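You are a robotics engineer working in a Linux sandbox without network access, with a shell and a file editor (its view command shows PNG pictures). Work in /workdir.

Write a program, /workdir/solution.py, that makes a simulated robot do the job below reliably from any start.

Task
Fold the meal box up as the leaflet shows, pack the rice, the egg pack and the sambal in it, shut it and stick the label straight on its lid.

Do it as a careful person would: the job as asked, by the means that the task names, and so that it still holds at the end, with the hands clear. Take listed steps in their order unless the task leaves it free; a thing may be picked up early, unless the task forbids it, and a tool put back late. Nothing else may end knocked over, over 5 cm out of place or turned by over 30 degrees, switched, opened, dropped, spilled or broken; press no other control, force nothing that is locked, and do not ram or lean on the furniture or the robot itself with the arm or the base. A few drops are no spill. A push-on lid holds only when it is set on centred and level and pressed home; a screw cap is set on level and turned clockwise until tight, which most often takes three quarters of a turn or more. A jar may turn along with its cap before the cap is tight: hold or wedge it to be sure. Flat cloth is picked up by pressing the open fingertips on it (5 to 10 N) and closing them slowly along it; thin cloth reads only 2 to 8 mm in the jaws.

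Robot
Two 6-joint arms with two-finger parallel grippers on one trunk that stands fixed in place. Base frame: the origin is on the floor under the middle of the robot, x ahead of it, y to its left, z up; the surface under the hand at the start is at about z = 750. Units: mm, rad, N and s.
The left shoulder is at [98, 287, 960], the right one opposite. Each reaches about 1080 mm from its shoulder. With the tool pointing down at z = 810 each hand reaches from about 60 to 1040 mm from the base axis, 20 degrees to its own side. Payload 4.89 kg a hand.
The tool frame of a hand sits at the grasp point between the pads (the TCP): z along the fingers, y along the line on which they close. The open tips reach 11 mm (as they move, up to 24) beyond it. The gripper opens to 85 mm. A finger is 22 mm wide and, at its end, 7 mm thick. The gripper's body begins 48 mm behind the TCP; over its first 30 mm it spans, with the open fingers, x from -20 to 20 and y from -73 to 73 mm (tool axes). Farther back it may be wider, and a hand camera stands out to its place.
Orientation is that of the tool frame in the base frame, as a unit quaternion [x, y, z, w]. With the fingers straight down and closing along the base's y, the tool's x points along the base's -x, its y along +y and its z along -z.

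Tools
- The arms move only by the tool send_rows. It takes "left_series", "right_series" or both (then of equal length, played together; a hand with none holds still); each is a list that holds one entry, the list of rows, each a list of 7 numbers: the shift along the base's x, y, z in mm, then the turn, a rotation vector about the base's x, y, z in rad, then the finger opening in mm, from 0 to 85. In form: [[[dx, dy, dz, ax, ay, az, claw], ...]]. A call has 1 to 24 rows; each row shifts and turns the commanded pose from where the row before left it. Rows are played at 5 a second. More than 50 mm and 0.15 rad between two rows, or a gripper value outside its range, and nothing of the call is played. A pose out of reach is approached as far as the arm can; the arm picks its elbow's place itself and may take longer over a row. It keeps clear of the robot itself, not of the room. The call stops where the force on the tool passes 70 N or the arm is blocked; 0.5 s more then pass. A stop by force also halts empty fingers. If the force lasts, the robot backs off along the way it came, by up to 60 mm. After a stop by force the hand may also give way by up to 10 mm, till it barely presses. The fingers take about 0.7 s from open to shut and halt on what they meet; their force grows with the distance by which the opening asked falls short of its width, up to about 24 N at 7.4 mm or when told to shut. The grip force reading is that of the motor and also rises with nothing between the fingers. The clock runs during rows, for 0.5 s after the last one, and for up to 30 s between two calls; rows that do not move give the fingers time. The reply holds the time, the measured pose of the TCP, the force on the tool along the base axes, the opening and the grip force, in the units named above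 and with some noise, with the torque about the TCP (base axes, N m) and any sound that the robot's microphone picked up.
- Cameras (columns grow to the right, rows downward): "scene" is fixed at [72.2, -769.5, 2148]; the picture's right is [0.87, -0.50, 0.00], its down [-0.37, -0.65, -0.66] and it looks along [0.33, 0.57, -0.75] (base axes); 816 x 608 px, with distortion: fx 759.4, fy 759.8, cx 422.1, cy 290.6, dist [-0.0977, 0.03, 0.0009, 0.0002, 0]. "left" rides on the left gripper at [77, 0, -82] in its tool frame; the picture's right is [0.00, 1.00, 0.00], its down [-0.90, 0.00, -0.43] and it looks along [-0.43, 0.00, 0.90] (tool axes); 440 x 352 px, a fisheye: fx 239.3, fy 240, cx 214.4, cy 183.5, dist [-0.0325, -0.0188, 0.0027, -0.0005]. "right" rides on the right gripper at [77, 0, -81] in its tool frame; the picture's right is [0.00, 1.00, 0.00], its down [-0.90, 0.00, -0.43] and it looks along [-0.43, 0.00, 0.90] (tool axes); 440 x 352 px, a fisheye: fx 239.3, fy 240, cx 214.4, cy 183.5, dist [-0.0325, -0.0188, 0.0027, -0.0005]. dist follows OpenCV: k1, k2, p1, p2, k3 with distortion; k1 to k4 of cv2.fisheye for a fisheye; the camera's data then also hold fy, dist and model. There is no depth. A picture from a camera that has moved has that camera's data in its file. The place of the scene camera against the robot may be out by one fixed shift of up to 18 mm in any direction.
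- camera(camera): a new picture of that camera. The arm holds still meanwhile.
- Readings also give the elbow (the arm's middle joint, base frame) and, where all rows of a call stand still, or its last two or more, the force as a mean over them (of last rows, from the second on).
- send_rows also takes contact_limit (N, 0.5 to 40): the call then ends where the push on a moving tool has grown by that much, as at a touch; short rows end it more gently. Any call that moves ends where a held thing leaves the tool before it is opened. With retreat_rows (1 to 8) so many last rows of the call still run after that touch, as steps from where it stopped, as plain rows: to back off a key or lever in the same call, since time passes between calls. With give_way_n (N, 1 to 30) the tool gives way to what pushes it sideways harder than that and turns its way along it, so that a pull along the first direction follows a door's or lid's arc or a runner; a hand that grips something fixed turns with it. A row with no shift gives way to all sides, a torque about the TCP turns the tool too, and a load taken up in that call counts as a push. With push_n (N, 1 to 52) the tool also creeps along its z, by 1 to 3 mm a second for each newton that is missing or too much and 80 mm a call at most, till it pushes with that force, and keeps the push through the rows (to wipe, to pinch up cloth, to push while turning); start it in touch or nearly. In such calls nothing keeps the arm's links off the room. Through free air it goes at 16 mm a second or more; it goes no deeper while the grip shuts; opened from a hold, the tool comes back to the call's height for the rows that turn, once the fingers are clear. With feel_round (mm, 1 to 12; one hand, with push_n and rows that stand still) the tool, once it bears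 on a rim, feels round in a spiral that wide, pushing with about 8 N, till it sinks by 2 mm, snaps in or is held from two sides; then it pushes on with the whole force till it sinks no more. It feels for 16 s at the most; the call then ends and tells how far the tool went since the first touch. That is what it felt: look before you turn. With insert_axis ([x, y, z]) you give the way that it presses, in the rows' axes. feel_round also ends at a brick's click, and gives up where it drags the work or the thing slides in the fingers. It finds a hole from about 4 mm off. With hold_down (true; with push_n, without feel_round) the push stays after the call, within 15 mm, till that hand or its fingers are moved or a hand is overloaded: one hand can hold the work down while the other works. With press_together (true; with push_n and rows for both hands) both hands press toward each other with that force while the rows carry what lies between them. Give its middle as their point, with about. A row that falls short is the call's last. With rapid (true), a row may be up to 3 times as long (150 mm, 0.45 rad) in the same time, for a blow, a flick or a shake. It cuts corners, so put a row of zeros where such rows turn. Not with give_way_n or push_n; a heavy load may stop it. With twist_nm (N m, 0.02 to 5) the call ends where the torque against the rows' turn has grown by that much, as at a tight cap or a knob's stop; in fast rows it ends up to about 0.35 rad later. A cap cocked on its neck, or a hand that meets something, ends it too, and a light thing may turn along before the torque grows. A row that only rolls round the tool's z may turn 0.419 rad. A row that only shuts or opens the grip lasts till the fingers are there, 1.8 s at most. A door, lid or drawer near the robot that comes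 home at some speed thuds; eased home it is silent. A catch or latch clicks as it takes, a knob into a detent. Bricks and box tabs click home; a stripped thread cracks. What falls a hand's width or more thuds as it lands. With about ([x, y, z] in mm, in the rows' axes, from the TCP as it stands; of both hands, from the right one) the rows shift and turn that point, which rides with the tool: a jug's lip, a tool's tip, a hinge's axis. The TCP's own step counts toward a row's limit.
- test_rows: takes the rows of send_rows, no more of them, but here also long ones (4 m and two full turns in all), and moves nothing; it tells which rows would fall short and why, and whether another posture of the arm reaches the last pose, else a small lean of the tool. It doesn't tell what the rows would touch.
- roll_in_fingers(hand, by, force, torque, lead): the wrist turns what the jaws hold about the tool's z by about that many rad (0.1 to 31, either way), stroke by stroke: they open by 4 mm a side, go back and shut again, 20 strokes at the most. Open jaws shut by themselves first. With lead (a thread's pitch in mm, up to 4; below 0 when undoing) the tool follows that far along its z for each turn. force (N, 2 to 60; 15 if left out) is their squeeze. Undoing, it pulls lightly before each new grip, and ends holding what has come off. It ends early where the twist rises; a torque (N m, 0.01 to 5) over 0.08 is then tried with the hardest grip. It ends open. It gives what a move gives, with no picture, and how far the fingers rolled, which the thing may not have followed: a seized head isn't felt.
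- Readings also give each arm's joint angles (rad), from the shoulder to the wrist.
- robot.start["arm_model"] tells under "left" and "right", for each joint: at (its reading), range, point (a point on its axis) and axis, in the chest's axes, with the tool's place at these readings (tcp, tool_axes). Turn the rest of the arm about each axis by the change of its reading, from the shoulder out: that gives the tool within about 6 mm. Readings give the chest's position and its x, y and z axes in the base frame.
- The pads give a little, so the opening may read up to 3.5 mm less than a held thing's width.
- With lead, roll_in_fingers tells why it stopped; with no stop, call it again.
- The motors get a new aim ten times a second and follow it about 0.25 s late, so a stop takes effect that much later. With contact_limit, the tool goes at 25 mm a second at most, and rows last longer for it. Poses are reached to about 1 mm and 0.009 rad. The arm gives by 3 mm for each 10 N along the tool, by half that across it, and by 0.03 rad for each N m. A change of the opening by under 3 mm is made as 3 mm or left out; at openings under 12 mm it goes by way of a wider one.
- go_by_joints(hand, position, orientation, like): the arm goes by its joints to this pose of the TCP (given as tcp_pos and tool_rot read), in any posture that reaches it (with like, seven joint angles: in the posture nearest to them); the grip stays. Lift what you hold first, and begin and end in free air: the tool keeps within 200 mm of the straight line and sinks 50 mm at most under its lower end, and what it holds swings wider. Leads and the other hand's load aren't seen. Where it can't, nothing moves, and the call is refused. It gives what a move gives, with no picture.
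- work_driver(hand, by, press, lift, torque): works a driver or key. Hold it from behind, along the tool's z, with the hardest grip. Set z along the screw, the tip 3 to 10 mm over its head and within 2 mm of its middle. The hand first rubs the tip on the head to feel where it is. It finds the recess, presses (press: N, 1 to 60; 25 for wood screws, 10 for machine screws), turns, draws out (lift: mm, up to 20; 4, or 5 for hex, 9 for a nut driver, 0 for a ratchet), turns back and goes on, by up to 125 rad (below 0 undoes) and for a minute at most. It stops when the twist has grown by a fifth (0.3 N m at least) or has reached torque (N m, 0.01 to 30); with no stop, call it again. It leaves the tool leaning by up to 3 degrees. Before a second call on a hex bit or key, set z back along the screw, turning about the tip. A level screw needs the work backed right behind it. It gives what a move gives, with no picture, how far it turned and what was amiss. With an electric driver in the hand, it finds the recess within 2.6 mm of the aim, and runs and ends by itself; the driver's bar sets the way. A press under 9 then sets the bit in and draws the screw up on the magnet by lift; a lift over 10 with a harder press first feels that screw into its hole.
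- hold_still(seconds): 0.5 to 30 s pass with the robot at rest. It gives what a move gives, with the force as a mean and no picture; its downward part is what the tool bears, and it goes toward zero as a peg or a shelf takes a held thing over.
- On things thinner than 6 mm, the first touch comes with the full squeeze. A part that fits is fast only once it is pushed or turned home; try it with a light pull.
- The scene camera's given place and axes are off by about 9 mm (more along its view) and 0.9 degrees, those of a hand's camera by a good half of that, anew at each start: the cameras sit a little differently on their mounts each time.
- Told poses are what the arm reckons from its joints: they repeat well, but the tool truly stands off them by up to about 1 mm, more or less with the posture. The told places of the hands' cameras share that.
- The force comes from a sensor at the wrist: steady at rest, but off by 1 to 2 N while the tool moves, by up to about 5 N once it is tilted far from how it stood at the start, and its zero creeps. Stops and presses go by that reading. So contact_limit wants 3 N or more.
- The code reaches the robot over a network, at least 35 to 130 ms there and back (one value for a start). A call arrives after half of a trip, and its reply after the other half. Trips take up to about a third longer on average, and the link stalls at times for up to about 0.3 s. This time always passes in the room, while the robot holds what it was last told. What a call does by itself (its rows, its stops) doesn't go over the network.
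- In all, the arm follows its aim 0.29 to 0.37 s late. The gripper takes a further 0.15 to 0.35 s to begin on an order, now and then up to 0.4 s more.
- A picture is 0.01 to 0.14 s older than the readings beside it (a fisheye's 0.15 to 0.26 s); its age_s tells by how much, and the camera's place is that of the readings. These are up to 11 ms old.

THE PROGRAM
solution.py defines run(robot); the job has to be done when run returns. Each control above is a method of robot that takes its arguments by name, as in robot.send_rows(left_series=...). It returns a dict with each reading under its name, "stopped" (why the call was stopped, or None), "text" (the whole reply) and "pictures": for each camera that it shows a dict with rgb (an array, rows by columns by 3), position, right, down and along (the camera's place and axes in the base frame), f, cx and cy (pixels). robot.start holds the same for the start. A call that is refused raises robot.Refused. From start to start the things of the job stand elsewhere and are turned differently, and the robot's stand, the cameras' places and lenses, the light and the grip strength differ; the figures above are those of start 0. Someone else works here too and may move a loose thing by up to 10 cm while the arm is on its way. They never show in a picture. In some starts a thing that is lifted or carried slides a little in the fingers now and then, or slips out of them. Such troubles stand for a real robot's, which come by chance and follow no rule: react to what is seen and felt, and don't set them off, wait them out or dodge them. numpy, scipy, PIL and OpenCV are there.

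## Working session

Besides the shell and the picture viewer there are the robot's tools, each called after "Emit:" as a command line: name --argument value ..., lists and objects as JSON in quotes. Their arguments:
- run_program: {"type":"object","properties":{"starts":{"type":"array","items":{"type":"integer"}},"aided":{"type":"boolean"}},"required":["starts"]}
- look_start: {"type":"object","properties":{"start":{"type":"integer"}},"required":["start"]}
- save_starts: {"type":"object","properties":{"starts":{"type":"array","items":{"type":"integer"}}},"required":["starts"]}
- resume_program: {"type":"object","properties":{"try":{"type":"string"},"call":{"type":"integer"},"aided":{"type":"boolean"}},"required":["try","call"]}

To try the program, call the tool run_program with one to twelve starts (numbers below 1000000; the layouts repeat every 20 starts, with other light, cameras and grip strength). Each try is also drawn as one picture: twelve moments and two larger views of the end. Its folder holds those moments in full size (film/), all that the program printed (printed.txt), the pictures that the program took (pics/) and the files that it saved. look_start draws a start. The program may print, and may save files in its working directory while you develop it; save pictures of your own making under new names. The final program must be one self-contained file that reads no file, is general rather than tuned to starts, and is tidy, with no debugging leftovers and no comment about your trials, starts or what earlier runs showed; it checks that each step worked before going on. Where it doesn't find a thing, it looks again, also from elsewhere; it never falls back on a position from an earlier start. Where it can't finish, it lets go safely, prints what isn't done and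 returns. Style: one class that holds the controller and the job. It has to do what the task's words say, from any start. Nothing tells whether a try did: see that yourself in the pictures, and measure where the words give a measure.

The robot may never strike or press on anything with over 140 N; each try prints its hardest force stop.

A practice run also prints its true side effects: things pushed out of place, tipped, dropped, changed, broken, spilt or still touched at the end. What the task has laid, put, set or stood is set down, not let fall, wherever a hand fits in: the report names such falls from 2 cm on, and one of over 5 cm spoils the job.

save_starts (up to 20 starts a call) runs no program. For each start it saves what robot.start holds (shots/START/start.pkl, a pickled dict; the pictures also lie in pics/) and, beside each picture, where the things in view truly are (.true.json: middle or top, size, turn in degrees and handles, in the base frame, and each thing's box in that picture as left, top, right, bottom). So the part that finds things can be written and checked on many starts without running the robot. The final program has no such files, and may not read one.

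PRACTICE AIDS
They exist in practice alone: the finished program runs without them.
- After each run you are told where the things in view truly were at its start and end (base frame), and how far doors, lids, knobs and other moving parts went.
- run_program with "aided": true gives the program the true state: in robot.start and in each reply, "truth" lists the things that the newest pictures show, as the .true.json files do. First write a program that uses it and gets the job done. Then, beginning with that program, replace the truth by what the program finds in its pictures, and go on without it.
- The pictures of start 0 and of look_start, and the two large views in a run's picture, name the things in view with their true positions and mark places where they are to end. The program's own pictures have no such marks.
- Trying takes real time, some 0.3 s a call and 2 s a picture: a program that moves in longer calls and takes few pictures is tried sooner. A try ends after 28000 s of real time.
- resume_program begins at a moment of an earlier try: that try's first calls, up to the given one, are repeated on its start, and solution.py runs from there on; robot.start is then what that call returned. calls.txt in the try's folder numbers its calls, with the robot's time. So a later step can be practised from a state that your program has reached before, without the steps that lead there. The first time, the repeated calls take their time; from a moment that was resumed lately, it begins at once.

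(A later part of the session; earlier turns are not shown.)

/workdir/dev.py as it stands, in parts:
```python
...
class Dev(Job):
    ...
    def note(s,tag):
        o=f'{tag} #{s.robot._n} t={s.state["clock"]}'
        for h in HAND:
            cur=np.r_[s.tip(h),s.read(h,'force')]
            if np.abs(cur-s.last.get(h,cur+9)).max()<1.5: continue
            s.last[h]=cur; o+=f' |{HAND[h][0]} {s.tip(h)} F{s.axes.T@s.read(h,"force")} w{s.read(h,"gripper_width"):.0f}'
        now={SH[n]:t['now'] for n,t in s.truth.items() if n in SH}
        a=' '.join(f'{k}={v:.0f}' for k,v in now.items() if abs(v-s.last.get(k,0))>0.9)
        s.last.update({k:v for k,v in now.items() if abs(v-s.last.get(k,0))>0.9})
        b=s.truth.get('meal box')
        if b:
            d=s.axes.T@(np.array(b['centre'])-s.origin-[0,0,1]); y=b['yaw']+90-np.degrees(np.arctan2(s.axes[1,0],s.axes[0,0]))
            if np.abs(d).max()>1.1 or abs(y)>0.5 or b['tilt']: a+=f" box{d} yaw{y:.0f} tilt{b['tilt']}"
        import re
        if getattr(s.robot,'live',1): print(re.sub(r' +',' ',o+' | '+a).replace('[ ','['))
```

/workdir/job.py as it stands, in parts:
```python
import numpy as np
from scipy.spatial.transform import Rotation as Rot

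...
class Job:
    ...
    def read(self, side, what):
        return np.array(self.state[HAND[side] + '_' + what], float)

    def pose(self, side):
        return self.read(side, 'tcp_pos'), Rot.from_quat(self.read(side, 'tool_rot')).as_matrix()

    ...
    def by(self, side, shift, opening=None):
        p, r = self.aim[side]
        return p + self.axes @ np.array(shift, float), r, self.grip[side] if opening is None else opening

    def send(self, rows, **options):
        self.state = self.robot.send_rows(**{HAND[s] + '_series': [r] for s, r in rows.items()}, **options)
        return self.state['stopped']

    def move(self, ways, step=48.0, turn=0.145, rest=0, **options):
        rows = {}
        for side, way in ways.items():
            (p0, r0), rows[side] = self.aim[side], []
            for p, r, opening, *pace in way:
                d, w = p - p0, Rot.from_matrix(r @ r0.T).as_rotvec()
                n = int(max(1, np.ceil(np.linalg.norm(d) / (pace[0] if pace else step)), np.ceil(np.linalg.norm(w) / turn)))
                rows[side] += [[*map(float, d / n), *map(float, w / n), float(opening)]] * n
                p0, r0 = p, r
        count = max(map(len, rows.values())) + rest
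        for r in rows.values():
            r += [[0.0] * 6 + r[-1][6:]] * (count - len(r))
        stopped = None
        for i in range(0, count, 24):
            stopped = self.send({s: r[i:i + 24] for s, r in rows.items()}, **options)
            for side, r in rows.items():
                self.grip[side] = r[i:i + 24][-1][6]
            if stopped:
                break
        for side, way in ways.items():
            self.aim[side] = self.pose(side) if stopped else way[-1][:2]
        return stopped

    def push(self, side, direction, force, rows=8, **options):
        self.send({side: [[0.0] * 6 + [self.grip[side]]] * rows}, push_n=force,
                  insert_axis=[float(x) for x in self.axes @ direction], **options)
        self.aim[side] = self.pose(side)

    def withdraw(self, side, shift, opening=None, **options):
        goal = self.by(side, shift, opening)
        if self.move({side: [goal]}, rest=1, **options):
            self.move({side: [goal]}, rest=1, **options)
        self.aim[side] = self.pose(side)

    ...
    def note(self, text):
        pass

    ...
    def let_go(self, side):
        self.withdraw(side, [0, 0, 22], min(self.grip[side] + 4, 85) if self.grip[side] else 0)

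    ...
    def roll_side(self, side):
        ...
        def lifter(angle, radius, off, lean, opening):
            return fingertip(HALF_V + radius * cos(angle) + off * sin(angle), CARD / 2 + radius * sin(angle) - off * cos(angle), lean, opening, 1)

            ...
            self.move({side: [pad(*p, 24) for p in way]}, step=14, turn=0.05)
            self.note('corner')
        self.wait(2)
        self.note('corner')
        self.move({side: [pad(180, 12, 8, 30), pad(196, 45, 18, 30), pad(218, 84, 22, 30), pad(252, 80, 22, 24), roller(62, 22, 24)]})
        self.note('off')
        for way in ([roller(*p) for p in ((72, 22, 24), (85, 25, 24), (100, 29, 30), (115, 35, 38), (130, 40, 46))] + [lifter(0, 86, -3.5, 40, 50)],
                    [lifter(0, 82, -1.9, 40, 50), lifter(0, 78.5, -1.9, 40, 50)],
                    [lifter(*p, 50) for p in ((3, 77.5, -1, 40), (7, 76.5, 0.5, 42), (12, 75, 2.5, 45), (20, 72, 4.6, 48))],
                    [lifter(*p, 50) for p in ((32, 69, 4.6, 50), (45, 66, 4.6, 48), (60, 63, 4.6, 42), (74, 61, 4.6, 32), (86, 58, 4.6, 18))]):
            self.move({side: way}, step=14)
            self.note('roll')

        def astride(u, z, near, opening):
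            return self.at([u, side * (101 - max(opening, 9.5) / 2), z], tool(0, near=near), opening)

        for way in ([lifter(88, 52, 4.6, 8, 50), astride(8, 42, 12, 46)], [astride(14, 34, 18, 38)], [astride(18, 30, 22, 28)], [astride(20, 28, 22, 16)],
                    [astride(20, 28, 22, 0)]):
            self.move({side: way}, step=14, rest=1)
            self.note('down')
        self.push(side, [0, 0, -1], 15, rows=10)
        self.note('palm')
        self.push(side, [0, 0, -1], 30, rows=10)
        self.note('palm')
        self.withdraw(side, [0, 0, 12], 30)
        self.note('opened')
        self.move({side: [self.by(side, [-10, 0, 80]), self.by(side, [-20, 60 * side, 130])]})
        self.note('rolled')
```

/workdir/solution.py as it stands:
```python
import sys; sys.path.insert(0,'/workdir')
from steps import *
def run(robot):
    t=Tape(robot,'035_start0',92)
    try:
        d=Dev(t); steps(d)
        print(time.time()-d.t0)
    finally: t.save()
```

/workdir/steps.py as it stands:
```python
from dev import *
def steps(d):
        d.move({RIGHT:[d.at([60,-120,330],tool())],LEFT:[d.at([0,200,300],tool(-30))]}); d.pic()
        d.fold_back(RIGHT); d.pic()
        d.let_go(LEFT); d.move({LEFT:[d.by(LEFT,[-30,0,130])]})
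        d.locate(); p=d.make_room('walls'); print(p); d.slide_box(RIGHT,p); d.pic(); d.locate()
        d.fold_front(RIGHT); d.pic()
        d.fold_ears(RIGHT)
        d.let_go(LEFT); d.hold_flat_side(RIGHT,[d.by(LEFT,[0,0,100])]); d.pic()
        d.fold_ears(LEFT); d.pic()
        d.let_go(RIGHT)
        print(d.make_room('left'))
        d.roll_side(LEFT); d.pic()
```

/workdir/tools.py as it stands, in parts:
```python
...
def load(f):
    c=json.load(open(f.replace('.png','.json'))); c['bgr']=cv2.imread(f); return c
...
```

View /workdir/runs/002_start0/pics/033_right.png

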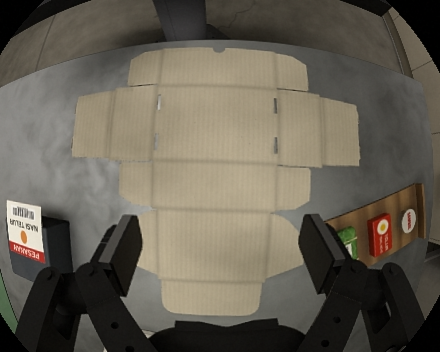

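```bash
cd /workdir; python - <<'E'
s=open('job.py').read()
a=s.index('    def move(self, ways'); b=s.index('    def push(self')
s=s[:a]+'''    def move(self, ways, step=48.0, turn=0.145, rest=0, carrying=False, **options):
        """Takes the hands through their lists of (position, orientation, opening); returns why it stopped short, if it did."""
        rows, poses = {}, {}
        for side, way in ways.items():
            (p0, r0), rows[side], poses[side] = self.aim[side], [], []
            for p, r, opening, *pace in way:
                d, w = p - p0, Rot.from_matrix(r @ r0.T).as_rotvec()
                n = int(max(1, np.ceil(np.linalg.norm(d) / (pace[0] if pace else step)), np.ceil(np.linalg.norm(w) / turn)))
                rows[side] += [[*map(float, d / n), *map(float, w / n), float(opening)]] * n
                poses[side] += [(p0 + d * k / n, Rot.from_rotvec(w * k / n).as_matrix() @ r0, opening) for k in range(1, n + 1)]
                p0, r0 = p, r
        count = max(map(len, rows.values())) + rest
        for r in rows.values():
            r += [[0.0] * 6 + r[-1][6:]] * (count - len(r))
        for i in range(0, count, 24):
            stopped = self.send({s: r[i:i + 24] for s, r in rows.items()}, **options)
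            if stopped:
                row = re.search(r'row (\\d+)', self.state['text'])
                reached = i + int(row[1]) if row else i + 1
                for side in ways:
                    self.aim[side], self.grip[side] = self.pose(side), rows[side][reached - 1][6]
                if 'left the tool' not in stopped or carrying:
                    return stopped
                remaining = {s: p[min(reached, len(p)) - 1:] for s, p in poses.items()}
                return self.move(remaining, rest=rest, **options)
        for side, way in ways.items():
            self.aim[side], self.grip[side] = way[-1][:2], way[-1][2]

'''+s[b:]
s=s.replace('import numpy as np\n','import re\n\nimport numpy as np\n',1)
s=s.replace('''        goal = self.by(side, shift, opening)
        if self.move({side: [goal]}, rest=1, **options):
            self.move({side: [goal]}, rest=1, **options)
''','''        self.move({side: [self.by(side, shift, opening)]}, rest=1, **options)
''')
s=s.replace('''((3, 77.5, -1, 40), (7, 76.5, 0.5, 42), (12, 75, 2.5, 45), (20, 72, 4.6, 48))],
                    [lifter(*p, 50) for p in ((32, 69, 4.6, 50), (45, 66, 4.6, 48), (60, 63, 4.6, 42), (74, 61, 4.6, 32), (86, 58, 4.6, 18))]):''',
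'''((3, 78, -1, 40), (7, 77.5, 0.5, 42), (12, 76.5, 2.5, 45), (20, 74, 4.6, 48))],
                    [lifter(*p, 50) for p in ((32, 71, 4.6, 50), (45, 68, 4.6, 48), (60, 65, 4.6, 42))],
                    [lifter(*p, 50) for p in ((74, 62, 4.6, 32), (86, 58, 4.6, 18))]):''')
s=s.replace('''for way in ([lifter(88, 52, 4.6, 8, 50), astride(8, 42, 12, 46)],''','''for way in ([lifter(88, 52, 4.6, 8, 50)], [astride(8, 42, 12, 46)],''')
open('job.py','w').write(s)
import pickle
t=pickle.load(open('runs/036_start0/tape.pkl','rb'))
print(t[97][2]['stopped']); print(t[97][2]['text'])
for i,x in enumerate(t):
    if x[2].get('stopped'): print(i,x[2]['stopped'])
E
sed -i "s/Tape(robot,'035_start0',92)/Tape(robot,'036_start0',95)/" solution.py
```

```text
stopped in row 7 (left hand): the held thing left the tool; the commanded pose is now the measured one
clock: 226.3
left_tcp_pos: [533.9, 180.7, 835.9]
left_tool_rot: [0.076, 0.936, -0.343, -0.027]
left_force: [-0.7, 0.8, 1.3]
left_wrist_torque: [0.19, -0.07, 0.0]
left_gripper_width: 50.2
left_gripper_force: 0.5
left_joint angles: [-0.099, 0.375, 0.0, 2.124, 2.286, 0.895, -0.337]
left_elbow: [216.2, 428.8, 1355.0]
right_tcp_pos: [503.1, 29.1, 777.5]
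right_tool_rot: [-0.31, 0.948, 0.042, 0.068]
right_force: [-5.1, -7.0, 41.0]
right_still pressing with: 42
right_wrist_torque: [-0.36, 0.38, 0.02]
right_gripper_width: 0.0
right_gripper_force: 14.3
right_joint angles: [0.559, 0.599, 0.0, 1.885, 2.635, 1.522, -0.068]
right_elbow: [258.9, -286.9, 1311.0]
left joints allow a turn about the tool's z of: [2.618, -3.316]
chest position: [-0.6, -0.3, 959.9]
chest axes: [[1.0, 0.0, 0.0008], [0.0, 1.0, 0.0002], [-0.0008, -0.0002, 1.0]]
stopped in row 7 (left hand): the held thing left the tool; the commanded pose is now the measured one
25 stopped in row 2 (left hand): the held thing left the tool; the commanded pose is now the measured one
59 stopped in row 2 (left hand): the held thing left the tool; the commanded pose is now the measured one
75 stopped in row 2 (right hand): the held thing left the tool; the commanded pose is now the measured one
97 stopped in row 7 (left hand): the held thing left the tool; the commanded pose is now the measured one
100 stopped in row 2 (left hand): the held thing left the tool; the commanded pose is now the measured one
101 stopped in row 2 (left hand): the held thing left the tool; the commanded pose is now the measured one
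```

Emit:
resume_program --try "036_start0" --call 95 --aided true

```text
start 0: the program ran to its end; ended at 249 s after 15 calls; force stops 1, the hardest at 70 N; side effects: meal is still touched; picture: runs/037_start0/film.png
truly, at the start (base frame, mm): meal box middle [505.0, 119.0, 751.0], turned -92.0 degrees; rice middle [712.0, 333.0, 768.0], turned 15.0 degrees; meal box inside top [509.0, 119.0, 753.0], turned -92.0 degrees; egg pack middle [690.0, 415.0, 768.0], turned 15.0 degrees; sambal middle [670.0, 493.0, 767.0], turned 15.0 degrees; label middle [673.0, -202.0, 825.0], turned -94.0 degrees; meal box right back ear middle [596.0, -6.0, 751.0], turned to 0.0 degrees (shut 90.0, open 0.0); meal box right outer wall middle [500.0, -16.0, 751.0], turned to -0.0 degrees (shut 90.0, open 0.0); meal box right wall top middle [499.0, -56.0, 751.0], turned to 0.0 degrees (shut 90.0, open 0.0); meal box right inner wall middle [498.0, -95.0, 751.0], turned to 0.0 degrees (shut 90.0, open 0.0); meal board middle [689.0, 420.0, 765.0], turned 15.0 degrees; meal box right lid wing middle [693.0, -2.0, 751.0], turned to 0.0 degrees (shut 90.0, open 0.0); meal box left inner wall middle [512.0, 333.0, 751.0], turned to 0.0 degrees (shut 90.0, open 0.0); meal box back wall middle [602.0, 116.0, 751.0], turned to -0.0 degrees (shut 90.0, open 0.0); meal box right front ear middle [405.0, 0.0, 751.0], turned to -0.0 degrees (shut 90.0, open 0.0); meal box left wall top middle [511.0, 294.0, 751.0], turned to 0.0 degrees (shut 90.0, open 0.0)
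truly, at the end (base frame, mm): meal box middle [521.0, 65.0, 751.0], turned -99.0 degrees; rice middle [712.0, 333.0, 768.0], turned 15.0 degrees; egg pack middle [690.0, 415.0, 768.0], turned 15.0 degrees; sambal middle [670.0, 493.0, 767.0], turned 15.0 degrees; label middle [673.0, -202.0, 825.0], turned -94.0 degrees; meal box front wall middle [456.0, 75.0, 787.0], turned to 81.5 degrees (shut 90.0, open 0.0); meal box right front ear middle [468.0, -24.0, 790.0], turned to 86.9 degrees (shut 90.0, open 0.0); meal box right back ear middle [545.0, -36.0, 790.0], turned to 85.9 degrees (shut 90.0, open 0.0); meal box back wall middle [586.0, 56.0, 788.0], turned to 81.4 degrees (shut 90.0, open 0.0); meal box right outer wall middle [501.0, -68.0, 752.0], turned to 0.2 degrees (shut 90.0, open 0.0); meal box left lid wing middle [616.0, 167.0, 882.0], turned to -0.0 degrees (shut 90.0, open 0.0); meal box left inner wall middle [537.0, 174.0, 826.0], turned to 65.4 degrees (shut 90.0, open 0.0); meal box left wall top middle [543.0, 209.0, 811.0], turned to 45.8 degrees (shut 90.0, open 0.0); meal box left front ear middle [497.0, 167.0, 790.0], turned to 86.1 degrees (shut 90.0, open 0.0); meal box right wall top middle [495.0, -108.0, 752.0], turned to -0.2 degrees (shut 90.0, open 0.0); meal box lid middle [599.0, 54.0, 882.0], turned to 1.6 degrees (shut 90.0, open 0.0)
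truly, parts that move: meal box right back ear turns from 90 (shut) to 0 (open) degrees: 0 at the start, 0 to 86.1 on the way, 85.9 at the end; meal box right outer wall turns from 90 (shut) to 0 (open) degrees: -0 at the start, -0 to 0.7 on the way, 0.2 at the end; meal box right wall top turns from 90 (shut) to 0 (open) degrees: 0 at the start, -0.2 to 0 on the way, -0.2 at the end; meal box right inner wall turns from 90 (shut) to 0 (open) degrees: 0 at the start, 0 to 0 on the way, 0 at the end; meal box right lid wing turns from 90 (shut) to 0 (open) degrees: 0 at the start, 0 to 0 on the way, 0 at the end; meal box left inner wall turns from 90 (shut) to 0 (open) degrees: 0 at the start, 0 to 120.6 on the way, 65.4 at the end; meal box back wall turns from 90 (shut) to 0 (open) degrees: -0 at the start, -0 to 81.5 on the way, 81.4 at the end; meal box right front ear turns from 90 (shut) to 0 (open) degrees: -0 at the start, -0 to 87.1 on the way, 86.9 at the end
[510.  60. -10.]
None
roll #95 t=221.9 |l [-0.7 152.9 19.5] F[-0.3 1.2 3.4] w50 | Ltop=95 Lout=3
roll #96 t=224.7 |l [-0.2 150.6 42.6] F[-4.3 7.2 3.7] w51 |r [-5. -29. 3.9] F[-3.7 -7.7 41.7] w0 | Lin=34 Ltop=87 Lout=14
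     >> ['stopped in row 4 (left hand): the held thing left the tool; the commanded pose is now the measured one']
roll #98 t=227.8 |l [0.1 111.5 73.2] F[0.9 2.2 5.9] w53 | Ltop=60 Lin=28 Lout=66
roll #99 t=229.3 |l [-0.7 78.4 65.2] F[-0.6 0.5 3.5] w51 | Ltop=62 Lin=36 Lout=91 Lfe=96 Lbe=98
down #100 t=230.6 |l [-0.2 75.5 54.7] F[-0. 0.1 3.5] w50 | Ltop=59 Lin=58 Lout=89 Lfe=92 Lbe=93
down #101 t=232.0 |l [7. 77.3 42.9] F[-1.2 -0.7 3.5] w46 | Lin=83 Ltop=52 Lbe=91 B=77
down #102 t=233.8 |l [12.5 81.5 36. ] F[-0.9 -2.9 3.8] w38 | Lin=101 Ltop=45 Lbe=89 Lfe=89
down #103 t=235.7 |l [16. 84.2 31.4] F[-5. -7.1 4.4] w33 |r [-4.3 -28.2 4. ] F[-2.2 -4.7 40.3] w0 | Lin=109 B=78 box[0.8 1.1 0. ] yaw-1 tilt0
     >> ['stopped in row 2 (right hand): the force on the tool passed its limit at 70 N (the readings are from after the stop); the commanded pose is now the measured one']
down #104 t=236.8 |l [17.5 87.4 29.9] F[0.6 1.5 1.8] w30 |r [-3.9 -26.9 4.6] F[0.1 -0.4 3.8] w0 | Lin=112 box[2.7 2.4 0. ] yaw-1 tilt0
down #105 t=238.0 |l [19.3 94.2 29.6] F[-0. -6.4 5. ] w29 |r [-3.7 -26.5 4.8] F[0.4 1.5 2.8] w0 | box[4.7 8.8 0. ] yaw-1 tilt0
palm #106 t=241.6 |l [19.3 96.9 27.5] F[-4.2 4.3 14.4] w24 | Lin=114 Ltop=50 F=80 B=80 box[4.7 8.8 0. ] yaw-1 tilt0
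palm #107 t=245.4 |l [20.6 98.9 18.8] F[0.7 9.6 16.8] w10 |r [-4.3 -27.5 4.7] F[-1.9 -2.1 5.4] w0 | Lin=121 Lout=90 Lbe=90 Ltop=58 F=81 B=81 box[5.3 4.9 0. ] yaw0 tilt0
opened #108 t=247.2 |l [19.4 95.4 23.9] F[-0.4 -1.6 -1.2] w31 |r [-4. -27.2 4.7] F[-0.1 -0.5 3. ] w0 | Lin=103 Lout=89 Ltop=61 box[5.1 5.9 0. ] yaw0 tilt0
rolled #109 t=248.8 |l [-0.9 155.9 154.1] F[0. -0.7 -0.5] w30 | Lin=65 Ltop=46 Lfe=86 lid=2 box[5.1 5.9 0. ] yaw0 tilt0
108.31955194473267
```

```bash
cd /workdir; ls runs/037_start0/film; cat t2.py; cat fake.py; python - <<'E'
import cv2,glob
fs=sorted(glob.glob('/workdir/runs/037_start0/film/*'))
print(cv2.imread(fs[0]).shape)
E
```

```text
00_214s.png
01_214s.png
02_226s.png
03_226s.png
04_226s.png
05_242s.png
06_242s.png
07_249s.png
08_249s.png
09_249s.png
10_249s.png
11_249s.png
from fake import *
from steps import *
class D(Dev):
    def note(s,t): s.tag=t
    def locate(s):
        if not s.origin[0]: super().locate()
    def fold_ears(s,side):
        super().fold_ears(side); k='LR'[side<0]; s.shape.update({k+'fe':84,k+'be':84})
    def roll_side(s,side):
        super().roll_side(side); k='LR'[side<0]; s.shape.update({k+'out':90,k+'top':90,k+'in':90,k+'fe':90,k+'be':90,'B':84,'F':84})
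import os; f=Fake(int(os.environ.get("N",0))); d=D(f); f.job=d
steps(d)
r=report(f,geo=not os.environ.get('NOGEO'),lim=3); print(round(f.clock),{k:float(v) for k,v in r.items()})
import sys
if len(sys.argv)>1:
  for L in f.log:
    if L['n'] in map(int,sys.argv[1:]):
        p=L['B'].T@(L['p']-L['o']); R=L['B'].T@L['R']
        print(L['n'],L['h'][0],p+R[:,2]*24,[(float(a),b,c) for a,b,c in model.clear(p,R,L['g'],model.panels(**L['shape']),8)[:3]])
"""Kinematic stand-in for the robot: checks reach, joint limits and clearances offline."""
import numpy as np
from scipy.spatial.transform import Rotation as Rot
import tools, model
class Fake:
    class Refused(Exception): pass
    def __init__(s,n,check=True):
        s.start=tools.start(n); s.T=tools.truth(n); s.start['truth']=list(s.T.values()); s._n=0; s.clock=0; s.job=None; s.log=[]; s.check=check
        s.arm={h:model.Arm(s.start['arm_model'][h]) for h in('left','right')}
        s.cmd={h:[np.array(s.start[h+'_tcp_pos'],float),Rot.from_quat(s.start[h+'_tool_rot']).as_matrix(),85] for h in s.arm}
    def reply(s):
        r=dict(s.start); s._n+=1; r['clock']=round(s.clock,1); r['text']=''; r['stopped']=None
        for h,(p,R,g) in s.cmd.items():
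            r[h+'_tcp_pos']=p.copy(); r[h+'_tool_rot']=Rot.from_matrix(R).as_quat(); r[h+'_gripper_width']=g
        return r
    def send_rows(s,left_series=None,right_series=None,push_n=None,insert_axis=None,**o):
        S={h:x[0] for h,x in(('left',left_series),('right',right_series)) if x}
        N=len(list(S.values())[0]); assert N<=24
        for i in range(N):
            for h,rows in S.items():
                r=np.array(rows[i]); c=s.cmd[h]; k=3 if o.get('rapid') else 1
                assert np.linalg.norm(r[:3])<=50*k and np.linalg.norm(r[3:6])<=0.15*k,r
                c[0]=c[0]+r[:3]; c[1]=Rot.from_rotvec(r[3:6]).as_matrix()@c[1]; c[2]=r[6]
                if push_n and i==0: c[0]=c[0]+np.array(insert_axis)*(3.2 if insert_axis[2] else 6.8)
                a=s.arm[h]; q,e,er,sv=a.ik(c[0],c[1]); dq=np.abs(q-a.q).max(); a.q=q
                s.log.append(dict(n=s._n+1,h=h,p=c[0],R=c[1],g=c[2],q=q,e=e,er=er,sv=sv,dq=dq,shape=dict(s.job.shape),o=s.job.origin,B=s.job.axes,tag=getattr(s.job,'tag','')))
        s.clock+=0.2*N+0.65
        return s.reply()
    def hold_still(s,seconds): s.clock+=seconds+0.15; return s.reply()
    def camera(s,camera): s._n+=1; return dict(pictures={camera:None},truth=s.start['truth'])
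def report(f,geo=True,lim=6):
    seen={}
    for L in f.log:
        a=f.arm[L['h']]; m=np.minimum(L['q']-a.rng[:,0],a.rng[:,1]-L['q']); out=[]
        if L['e']>1.5 or L['er']>1: out.append(('reach',-round(L['e'])))
        if m.min()<0.1: out.append((f'limit{m.argmin()}',round(m.min(),2)))
        if L['sv']<0.12: out.append(('sing',round(L['sv'],2)))
        if geo:
            p=L['B'].T@(L['p']-L['o']); R=L['B'].T@L['R']
            for d,part,pan in model.clear(p,R,L['g'],model.panels(**L['shape']),lim):
                if part[:3] not in('pad','bac'): out.append((part+'/'+pan,d))
        for k,v in out:
            key=(L['n'],L['tag'],L['h'][0],k); seen[key]=min(v,seen.get(key,1e9))
    return seen
(400, 640, 3)
```

View /workdir/runs/037_start0/film.png

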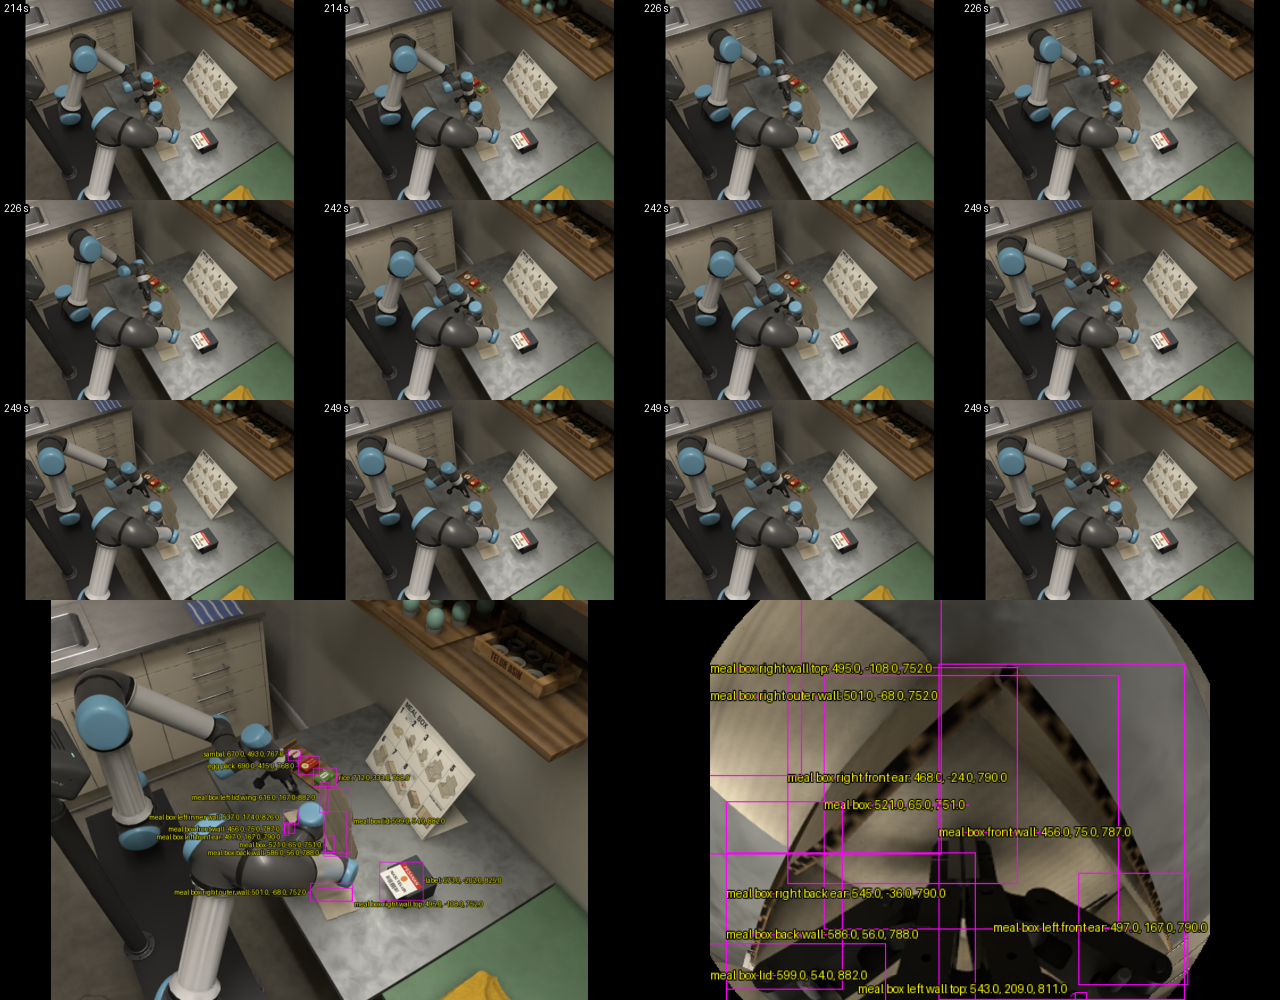

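```bash
cd /workdir; python - <<'E'
s=open('job.py').read()
a=s.index("        for way in ([lifter(88, 52, 4.6, 8, 50)]"); b=s.index("        self.withdraw(side, [0, 0, 12], 30)")
s=s[:a]+'''        for way in ([lifter(88, 52, 4.6, 8, 50)],):
            self.move({side: way}, step=14, rest=1)
            self.note('down')
        self.let_go(-side)
        self.move({-side: [self.by(-side, [-10, -20 * side, 90]), self.by(-side, [-30, -150 * side, 140])]})
        self.note('holder gone')
        for way in ([astride(8, 42, 10, 46)], [astride(14, 30, 15, 34)], [astride(16, 24, 15, 22)], [astride(16, 22, 15, 12)]):
            self.move({side: way}, step=14, rest=1)
            self.note('down')
        for f in (10, 20, 30):
            self.push(side, [0, 0, -1], f, rows=10)
            self.note('palm')
        self.grip[side] = 0
        self.push(side, [0, 0, -1], 30, rows=10)
        self.note('palm')
'''+s[b:]
open('job.py','w').write(s)
E
sed -i "s/Tape(robot,'036_start0',95)/Tape(robot,'037_start0',100)/" solution.py
```

```text
(no output)
```

Emit:
resume_program --try "037_start0" --call 100 --aided true

```text
start 0: the program ran to its end; ended at 258 s after 13 calls; force stops 0; side effects: meal left side is still touched; meal left inner is still touched; meal front is still touched; picture: runs/038_start0/film.png
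truly, at the start (base frame, mm): meal box middle [505.0, 119.0, 751.0], turned -92.0 degrees; rice middle [712.0, 333.0, 768.0], turned 15.0 degrees; meal box inside top [509.0, 119.0, 753.0], turned -92.0 degrees; egg pack middle [690.0, 415.0, 768.0], turned 15.0 degrees; sambal middle [670.0, 493.0, 767.0], turned 15.0 degrees; label middle [673.0, -202.0, 825.0], turned -94.0 degrees; meal box right back ear middle [596.0, -6.0, 751.0], turned to 0.0 degrees (shut 90.0, open 0.0); meal box right outer wall middle [500.0, -16.0, 751.0], turned to -0.0 degrees (shut 90.0, open 0.0); meal box right wall top middle [499.0, -56.0, 751.0], turned to 0.0 degrees (shut 90.0, open 0.0); meal box right inner wall middle [498.0, -95.0, 751.0], turned to 0.0 degrees (shut 90.0, open 0.0); meal board middle [689.0, 420.0, 765.0], turned 15.0 degrees; meal box right lid wing middle [693.0, -2.0, 751.0], turned to 0.0 degrees (shut 90.0, open 0.0); meal box left inner wall middle [512.0, 333.0, 751.0], turned to 0.0 degrees (shut 90.0, open 0.0); meal box back wall middle [602.0, 116.0, 751.0], turned to -0.0 degrees (shut 90.0, open 0.0); meal box right front ear middle [405.0, 0.0, 751.0], turned to -0.0 degrees (shut 90.0, open 0.0); meal box left wall top middle [511.0, 294.0, 751.0], turned to 0.0 degrees (shut 90.0, open 0.0)
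truly, at the end (base frame, mm): meal box middle [491.0, 147.0, 839.0], turned -108.0 degrees; rice middle [712.0, 333.0, 768.0], turned 15.0 degrees; meal box inside top [495.0, 146.0, 838.0], turned -108.0 degrees; egg pack middle [690.0, 415.0, 768.0], turned 15.0 degrees; sambal middle [670.0, 493.0, 767.0], turned 15.0 degrees; label middle [673.0, -202.0, 825.0], turned -94.0 degrees; meal box left front ear middle [509.0, 225.0, 914.0], turned to 89.3 degrees (shut 90.0, open 0.0); meal box left inner wall middle [537.0, 202.0, 892.0], turned to 90.6 degrees (shut 90.0, open 0.0); meal box left outer wall middle [540.0, 225.0, 891.0], turned to 88.6 degrees (shut 90.0, open 0.0); meal box left wall top middle [559.0, 209.0, 919.0], turned to 61.9 degrees (shut 90.0, open 0.0); meal box left back ear middle [570.0, 217.0, 868.0], turned to 89.3 degrees (shut 90.0, open 0.0); meal box front wall middle [457.0, 141.0, 905.0], turned to 81.9 degrees (shut 90.0, open 0.0); meal box back wall middle [562.0, 127.0, 828.0], turned to 81.9 degrees (shut 90.0, open 0.0); meal box left lid wing middle [656.0, 197.0, 919.0], turned to -0.0 degrees (shut 90.0, open 0.0); meal box right inner wall middle [430.0, -52.0, 791.0], turned to 0.7 degrees (shut 90.0, open 0.0); meal box lid middle [623.0, 91.0, 892.0], turned to -0.0 degrees (shut 90.0, open 0.0)
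truly, parts that move: meal box right back ear turns from 90 (shut) to 0 (open) degrees: 0 at the start, 0 to 86.1 on the way, 86.1 at the end; meal box right outer wall turns from 90 (shut) to 0 (open) degrees: -0 at the start, -0 to 0.1 on the way, 0.1 at the end; meal box right wall top turns from 90 (shut) to 0 (open) degrees: 0 at the start, 0 to 0.9 on the way, 0.9 at the end; meal box right inner wall turns from 90 (shut) to 0 (open) degrees: 0 at the start, 0 to 0.7 on the way, 0.7 at the end; meal box right lid wing turns from 90 (shut) to 0 (open) degrees: 0 at the start, 0 to 0.9 on the way, 0.9 at the end; meal box left inner wall turns from 90 (shut) to 0 (open) degrees: 0 at the start, 0 to 115.3 on the way, 90.6 at the end; meal box back wall turns from 90 (shut) to 0 (open) degrees: -0 at the start, -0 to 82.5 on the way, 81.9 at the end; meal box right front ear turns from 90 (shut) to 0 (open) degrees: -0 at the start, -0 to 87.1 on the way, 86.7 at the end
[510.  60. -10.]
None
down #100 t=230.6 |l [-0.2 75.5 54.7] F[-0. 0.1 3.5] w50 | Ltop=59 Lin=58 Lout=89 Lfe=92 Lbe=93
holder gone #102 t=233.8 |r [-36.1 -178.3 147.3] F[0.4 0.2 -0.6] w0 | Lbe=92 B=77 lid=2 box[1.1 -0.8 0. ] yaw0 tilt0
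down #103 t=235.1 |l [8.3 77.6 43.2] F[-1.3 -0.7 3.2] w46 | Lin=81 Ltop=54 Lfe=90 Lbe=90 box[5.3 -1.2 0. ] yaw-1 tilt0
down #104 t=236.9 |l [13.7 83.1 32.9] F[-2.7 0.7 7.5] w37 | Lin=102 Ltop=47 box[8.9 1.4 0. ] yaw-1 tilt0
down #105 t=238.1 |l [15.4 87.6 29.3] F[-5.5 -3.9 14.4] w32 | Lin=109 Ltop=46 B=78 box[10.7 2.7 0. ] yaw0 tilt0
down #106 t=240.1 |l [16.5 92.8 28.3] F[-2.4 -4.4 14.3] w28 | Lin=112 box[11.1 6.8 0. ] yaw-1 tilt0
palm #107 t=243.6 |l [16.7 94.8 26.5] F[1.3 1.1 7.9] w24 | Lin=114 Ltop=50 F=80 B=80 box[11.1 6.8 0. ] yaw-1 tilt0
palm #108 t=247.2 |l [17. 95.7 23.2] F[-0.3 3.6 14.5] w16 | Ltop=58 F=81 B=81 box[11.5 3.9 0. ] yaw-1 tilt0
     >> ['stopped in row 10 (left hand): the held thing left the tool; the commanded pose is now the measured one']
palm #109 t=251.3 |l [16.1 94.8 11.2] F[-0.2 -0.4 3.2] w12 | Lout=90 Ltop=63 F=82 B=82 box[12. 0.9 1. ] yaw0 tilt0
palm #110 t=254.6 |l [17.2 94.4 11. ] F[-3.8 -0. 26.4] w10 | Lin=115 Ltop=65 box[12.3 -1.1 1. ] yaw-1 tilt1
opened #111 t=256.4 |l [16.9 94.2 11.9] F[-0.4 -1.7 1.5] w30 | Lin=105 box[12.2 -0.1 0. ] yaw-1 tilt0
rolled #112 t=257.9 |l [-3.7 154.7 141.3] F[0.2 -0.9 -1.3] w31 | Lin=91 Lout=89 Ltop=62 lid=-0 box[-37.3 82.2 88. ] yaw-9 tilt40
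88.35033559799194
```

```bash
cd /workdir; python - <<'E'
s=open('job.py').read()
a=s.index("        for f in (10, 20, 30):"); b=s.index("        self.withdraw(side, [0, 0, 12], 30)")
s=s[:a]+'''        for f in (10, 20):
            self.push(side, [0, 0, -1], f, rows=10)
            self.note('palm')
        for z in (15, 11, 8, 5, 2, -1, -4):
            self.move({side: [astride(16, z, 15, 13)]}, rest=2)
            self.note('palm')
        self.move({side: [astride(16, -4, 15, 0)]}, rest=2)
        self.note('palm')
'''+s[b:]
s=s.replace("self.withdraw(side, [0, 0, 12], 30)","self.withdraw(side, [0, 0, 22], 50)")
open('job.py','w').write(s)
E
sed -i "s/Tape(robot,'037_start0',100)/Tape(robot,'038_start0',108)/" solution.py
```

```text
(no output)
```

Emit:
resume_program --try "038_start0" --call 108 --aided true

```text
start 0: the program ran to its end; ended at 261 s after 11 calls; force stops 0; side effects: none; picture: runs/039_start0/film.png
truly, at the start (base frame, mm): meal box middle [505.0, 119.0, 751.0], turned -92.0 degrees; rice middle [712.0, 333.0, 768.0], turned 15.0 degrees; meal box inside top [509.0, 119.0, 753.0], turned -92.0 degrees; egg pack middle [690.0, 415.0, 768.0], turned 15.0 degrees; sambal middle [670.0, 493.0, 767.0], turned 15.0 degrees; label middle [673.0, -202.0, 825.0], turned -94.0 degrees; meal box right back ear middle [596.0, -6.0, 751.0], turned to 0.0 degrees (shut 90.0, open 0.0); meal box right outer wall middle [500.0, -16.0, 751.0], turned to -0.0 degrees (shut 90.0, open 0.0); meal box right wall top middle [499.0, -56.0, 751.0], turned to 0.0 degrees (shut 90.0, open 0.0); meal box right inner wall middle [498.0, -95.0, 751.0], turned to 0.0 degrees (shut 90.0, open 0.0); meal board middle [689.0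, 420.0, 765.0], turned 15.0 degrees; meal box right lid wing middle [693.0, -2.0, 751.0], turned to 0.0 degrees (shut 90.0, open 0.0); meal box left inner wall middle [512.0, 333.0, 751.0], turned to 0.0 degrees (shut 90.0, open 0.0); meal box back wall middle [602.0, 116.0, 751.0], turned to -0.0 degrees (shut 90.0, open 0.0); meal box right front ear middle [405.0, 0.0, 751.0], turned to -0.0 degrees (shut 90.0, open 0.0); meal box left wall top middle [511.0, 294.0, 751.0], turned to 0.0 degrees (shut 90.0, open 0.0)
truly, at the end (base frame, mm): meal box middle [526.0, 61.0, 751.0], turned -99.0 degrees; rice middle [712.0, 333.0, 768.0], turned 15.0 degrees; meal box inside top [530.0, 60.0, 753.0], turned -99.0 degrees; egg pack middle [690.0, 415.0, 768.0], turned 15.0 degrees; sambal middle [670.0, 493.0, 767.0], turned 15.0 degrees; label middle [673.0, -202.0, 825.0], turned -94.0 degrees; meal box left wall top middle [542.0, 155.0, 826.0], turned to 70.5 degrees (shut 90.0, open 0.0); meal box left lid wing middle [619.0, 161.0, 883.0], turned to -0.0 degrees (shut 90.0, open 0.0); meal box left front ear middle [505.0, 161.0, 790.0], turned to 89.5 degrees (shut 90.0, open 0.0); meal box left outer wall middle [542.0, 158.0, 788.0], turned to 89.6 degrees (shut 90.0, open 0.0); meal box left inner wall middle [541.0, 149.0, 791.0], turned to 105.1 degrees (shut 90.0, open 0.0); meal box right lid wing middle [581.0, -64.0, 883.0], turned to 0.9 degrees (shut 90.0, open 0.0); meal box left back ear middle [579.0, 149.0, 790.0], turned to 89.5 degrees (shut 90.0, open 0.0); meal box right front ear middle [473.0, -28.0, 790.0], turned to 86.6 degrees (shut 90.0, open 0.0); meal box right wall top middle [497.0, -111.0, 752.0], turned to -0.1 degrees (shut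 90.0, open 0.0); meal box right inner wall middle [491.0, -150.0, 752.0], turned to 0.2 degrees (shut 90.0, open 0.0)
truly, parts that move: meal box right back ear turns from 90 (shut) to 0 (open) degrees: 0 at the start, 0 to 86.1 on the way, 85.7 at the end; meal box right outer wall turns from 90 (shut) to 0 (open) degrees: -0 at the start, -0 to 0.1 on the way, 0 at the end; meal box right wall top turns from 90 (shut) to 0 (open) degrees: 0 at the start, -0.2 to 0 on the way, -0.1 at the end; meal box right inner wall turns from 90 (shut) to 0 (open) degrees: 0 at the start, 0 to 0.2 on the way, 0.2 at the end; meal box right lid wing turns from 90 (shut) to 0 (open) degrees: 0 at the start, 0 to 0.9 on the way, 0.9 at the end; meal box left inner wall turns from 90 (shut) to 0 (open) degrees: 0 at the start, 0 to 117.5 on the way, 105.1 at the end; meal box back wall turns from 90 (shut) to 0 (open) degrees: -0 at the start, -0 to 83 on the way, 83 at the end; meal box right front ear turns from 90 (shut) to 0 (open) degrees: -0 at the start, -0 to 87.1 on the way, 86.6 at the end
[510.  60. -10.]
None
palm #108 t=247.2 |l [17. 95.7 23.2] F[-0.3 3.6 14.5] w16 | Ltop=58 F=81 B=81 box[11.5 3.9 0. ] yaw-1 tilt0
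palm #109 t=249.0 |l [15.7 94. 11.6] F[-0.2 1. 10.3] w15 | Lout=90 Lin=118 box[11.9 1.9 0. ] yaw0 tilt0
palm #110 t=250.3 |l [15.6 94. 11.1] F[-1.8 2.3 17.3] w14 | Lin=116 box[10.9 1.7 0. ] yaw-1 tilt0
palm #111 t=251.6 |l [15.7 94.3 10.5] F[-3.5 2.5 24.2] w14 | Lin=112 Ltop=63 F=82 B=82 box[10.9 1.7 1. ] yaw-1 tilt0
palm #112 t=252.9 |l [15.7 94.2 10.2] F[-4.7 2.7 29.4] w15 | Lin=109 Ltop=66 box[10.9 1.7 0. ] yaw-1 tilt0
palm #113 t=254.3 |l [15.7 93.9 9.8] F[-4.9 2.9 35.9] w15 | Lin=106 Ltop=69 box[10.9 1.7 0. ] yaw-1 tilt0
palm #114 t=255.6 |l [15.7 93.8 9.6] F[-5.6 3.8 41. ] w15 | Lin=105 Ltop=70 box[11.9 1.9 0. ] yaw-1 tilt0
palm #115 t=256.9 |l [15.7 93.7 9.4] F[-7.1 3.9 48.9] w15 | box[11.9 1.9 0. ] yaw-1 tilt0
palm #116 t=258.3 |l [15.7 94.1 9.7] F[-4.4 -2.2 46.2] w15 |r [-37.4 -179.9 147.8] F[0.8 0.4 -0.5] w0 | F=83 B=83 box[11.9 1.9 1. ] yaw-1 tilt0
opened #117 t=259.5 |l [14.5 94.9 14. ] F[0.3 -0.8 0.7] w50 | box[10.7 2.7 0. ] yaw0 tilt0
rolled #118 t=261.0 |l [-5.4 154.9 144. ] F[0.2 -1. 0. ] w50 | box[10.7 2.7 0. ] yaw0 tilt0
45.51188611984253
```

```bash
cd /workdir; python - <<'E'
s=open('job.py').read()
s=s.replace('''        for z in (15, 11, 8, 5, 2, -1, -4):
            self.move({side: [astride(16, z, 15, 13)]}, rest=2)
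            self.note('palm')
        self.move({side: [astride(16, -4, 15, 0)]}, rest=2)''','''        for z in (19, 14, 11, 8, 5, 2, -1, -4):
            self.move({side: [astride(16, z, 15, 7)]}, rest=2)
            self.note('palm')
        self.move({side: [astride(16, -4, 15, 0)]}, rest=2)''')
open('job.py','w').write(s)
E
```

```text
(no output)
```

Emit:
resume_program --try "038_start0" --call 108 --aided true

```text
start 0: the program ran to its end; ended at 264 s after 12 calls; force stops 0; side effects: none; picture: runs/040_start0/film.png
truly, at the start (base frame, mm): meal box middle [505.0, 119.0, 751.0], turned -92.0 degrees; rice middle [712.0, 333.0, 768.0], turned 15.0 degrees; meal box inside top [509.0, 119.0, 753.0], turned -92.0 degrees; egg pack middle [690.0, 415.0, 768.0], turned 15.0 degrees; sambal middle [670.0, 493.0, 767.0], turned 15.0 degrees; label middle [673.0, -202.0, 825.0], turned -94.0 degrees; meal box right back ear middle [596.0, -6.0, 751.0], turned to 0.0 degrees (shut 90.0, open 0.0); meal box right outer wall middle [500.0, -16.0, 751.0], turned to -0.0 degrees (shut 90.0, open 0.0); meal box right wall top middle [499.0, -56.0, 751.0], turned to 0.0 degrees (shut 90.0, open 0.0); meal box right inner wall middle [498.0, -95.0, 751.0], turned to 0.0 degrees (shut 90.0, open 0.0); meal board middle [689.0, 420.0, 765.0], turned 15.0 degrees; meal box right lid wing middle [693.0, -2.0, 751.0], turned to 0.0 degrees (shut 90.0, open 0.0); meal box left inner wall middle [512.0, 333.0, 751.0], turned to 0.0 degrees (shut 90.0, open 0.0); meal box back wall middle [602.0, 116.0, 751.0], turned to -0.0 degrees (shut 90.0, open 0.0); meal box right front ear middle [405.0, 0.0, 751.0], turned to -0.0 degrees (shut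 90.0, open 0.0); meal box left wall top middle [511.0, 294.0, 751.0], turned to 0.0 degrees (shut 90.0, open 0.0)
truly, at the end (base frame, mm): meal box middle [526.0, 59.0, 751.0], turned -99.0 degrees; rice middle [712.0, 333.0, 768.0], turned 15.0 degrees; meal box inside top [530.0, 58.0, 753.0], turned -99.0 degrees; egg pack middle [690.0, 415.0, 768.0], turned 15.0 degrees; sambal middle [670.0, 493.0, 767.0], turned 15.0 degrees; label middle [673.0, -202.0, 825.0], turned -94.0 degrees; meal box left lid wing middle [609.0, 161.0, 883.0], turned to -0.0 degrees (shut 90.0, open 0.0); meal box left wall top middle [542.0, 153.0, 825.0], turned to 85.3 degrees (shut 90.0, open 0.0); meal box right lid wing middle [571.0, -64.0, 883.0], turned to 0.9 degrees (shut 90.0, open 0.0); meal box left outer wall middle [542.0, 156.0, 788.0], turned to 89.6 degrees (shut 90.0, open 0.0); meal box left front ear middle [507.0, 159.0, 788.0], turned to 89.5 degrees (shut 90.0, open 0.0); meal box left inner wall middle [541.0, 149.0, 789.0], turned to 94.2 degrees (shut 90.0, open 0.0); meal box right front ear middle [476.0, -30.0, 788.0], turned to 86.8 degrees (shut 90.0, open 0.0); meal box right wall top middle [498.0, -113.0, 752.0], turned to -0.1 degrees (shut 90.0, open 0.0); meal box right inner wall middle [491.0, -152.0, 752.0], turned to 0.2 degrees (shut 90.0, open 0.0); meal box right back ear middle [545.0, -42.0, 788.0], turned to 85.9 degrees (shut 90.0, open 0.0)
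truly, parts that move: meal box right back ear turns from 90 (shut) to 0 (open) degrees: 0 at the start, 0 to 85.9 on the way, 85.9 at the end; meal box right outer wall turns from 90 (shut) to 0 (open) degrees: -0 at the start, -0 to -0 on the way, -0 at the end; meal box right wall top turns from 90 (shut) to 0 (open) degrees: 0 at the start, -0.1 to 0 on the way, -0.1 at the end; meal box right inner wall turns from 90 (shut) to 0 (open) degrees: 0 at the start, 0 to 0.2 on the way, 0.2 at the end; meal box right lid wing turns from 90 (shut) to 0 (open) degrees: 0 at the start, 0 to 0.9 on the way, 0.9 at the end; meal box left inner wall turns from 90 (shut) to 0 (open) degrees: 0 at the start, 0 to 119.3 on the way, 94.2 at the end; meal box back wall turns from 90 (shut) to 0 (open) degrees: -0 at the start, -0 to 87.4 on the way, 87.4 at the end; meal box right front ear turns from 90 (shut) to 0 (open) degrees: -0 at the start, -0 to 86.9 on the way, 86.8 at the end
[510.  60. -10.]
None
palm #108 t=247.2 |l [17. 95.7 23.2] F[-0.3 3.6 14.5] w16 | Ltop=58 F=81 B=81 box[11.5 3.9 0. ] yaw-1 tilt0
palm #109 t=249.5 |l [16.9 96.8 19.6] F[0.4 4.8 18.5] w9 | Lin=119 Lout=90 Ltop=60 box[11.9 1.9 0. ] yaw0 tilt0
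palm #110 t=250.9 |l [16.8 96.7 15.7] F[-0. 3.8 18.8] w9 | Ltop=61 box[11.9 1.9 0. ] yaw0 tilt0
palm #111 t=252.2 |l [16.7 96.7 12.4] F[0.8 4. 19. ] w9 | Lin=116 Ltop=63 F=82 B=82 box[11.9 1.9 0. ] yaw0 tilt0
palm #112 t=253.5 |l [16.8 96.7 11.3] F[-0.1 4.4 24.1] w9 | Lin=115 Ltop=65 box[11.9 1.9 0. ] yaw0 tilt0
palm #113 t=254.8 |l [16.7 96.5 10.6] F[-1.2 4.5 30.2] w9 | Lin=113 Ltop=67 box[11.9 1.9 0. ] yaw0 tilt0
palm #114 t=256.2 |l [16.8 96.4 10.1] F[-2.1 4.5 35.8] w10 | Lin=110 Ltop=70 box[11.9 1.9 1. ] yaw0 tilt0
palm #115 t=257.5 |l [16.9 96.4 9.3] F[-3.1 4.9 41.5] w10 | Lin=104 Ltop=76 F=83 box[11.9 1.9 1. ] yaw0 tilt0
     >> ['heard: click, click']
palm #116 t=258.8 |l [16.8 96.7 8.9] F[-4.1 4.6 46.8] w10 | Lin=99 Ltop=81 B=84 box[11.9 1.9 1. ] yaw0 tilt0
palm #117 t=260.1 | Lin=95 Ltop=86 F=84 box[11.9 1.9 1. ] yaw0 tilt0
opened #118 t=261.9 |l [13.9 94.8 14.1] F[0. -0.9 0.1] w50 | F=87 B=87 box[11. 0.7 0. ] yaw0 tilt0
rolled #119 t=263.6 |l [-5.6 154.9 144.2] F[-0.3 -1.2 -0.1] w50 | box[11. 0.7 0. ] yaw0 tilt0
44.262492418289185
```

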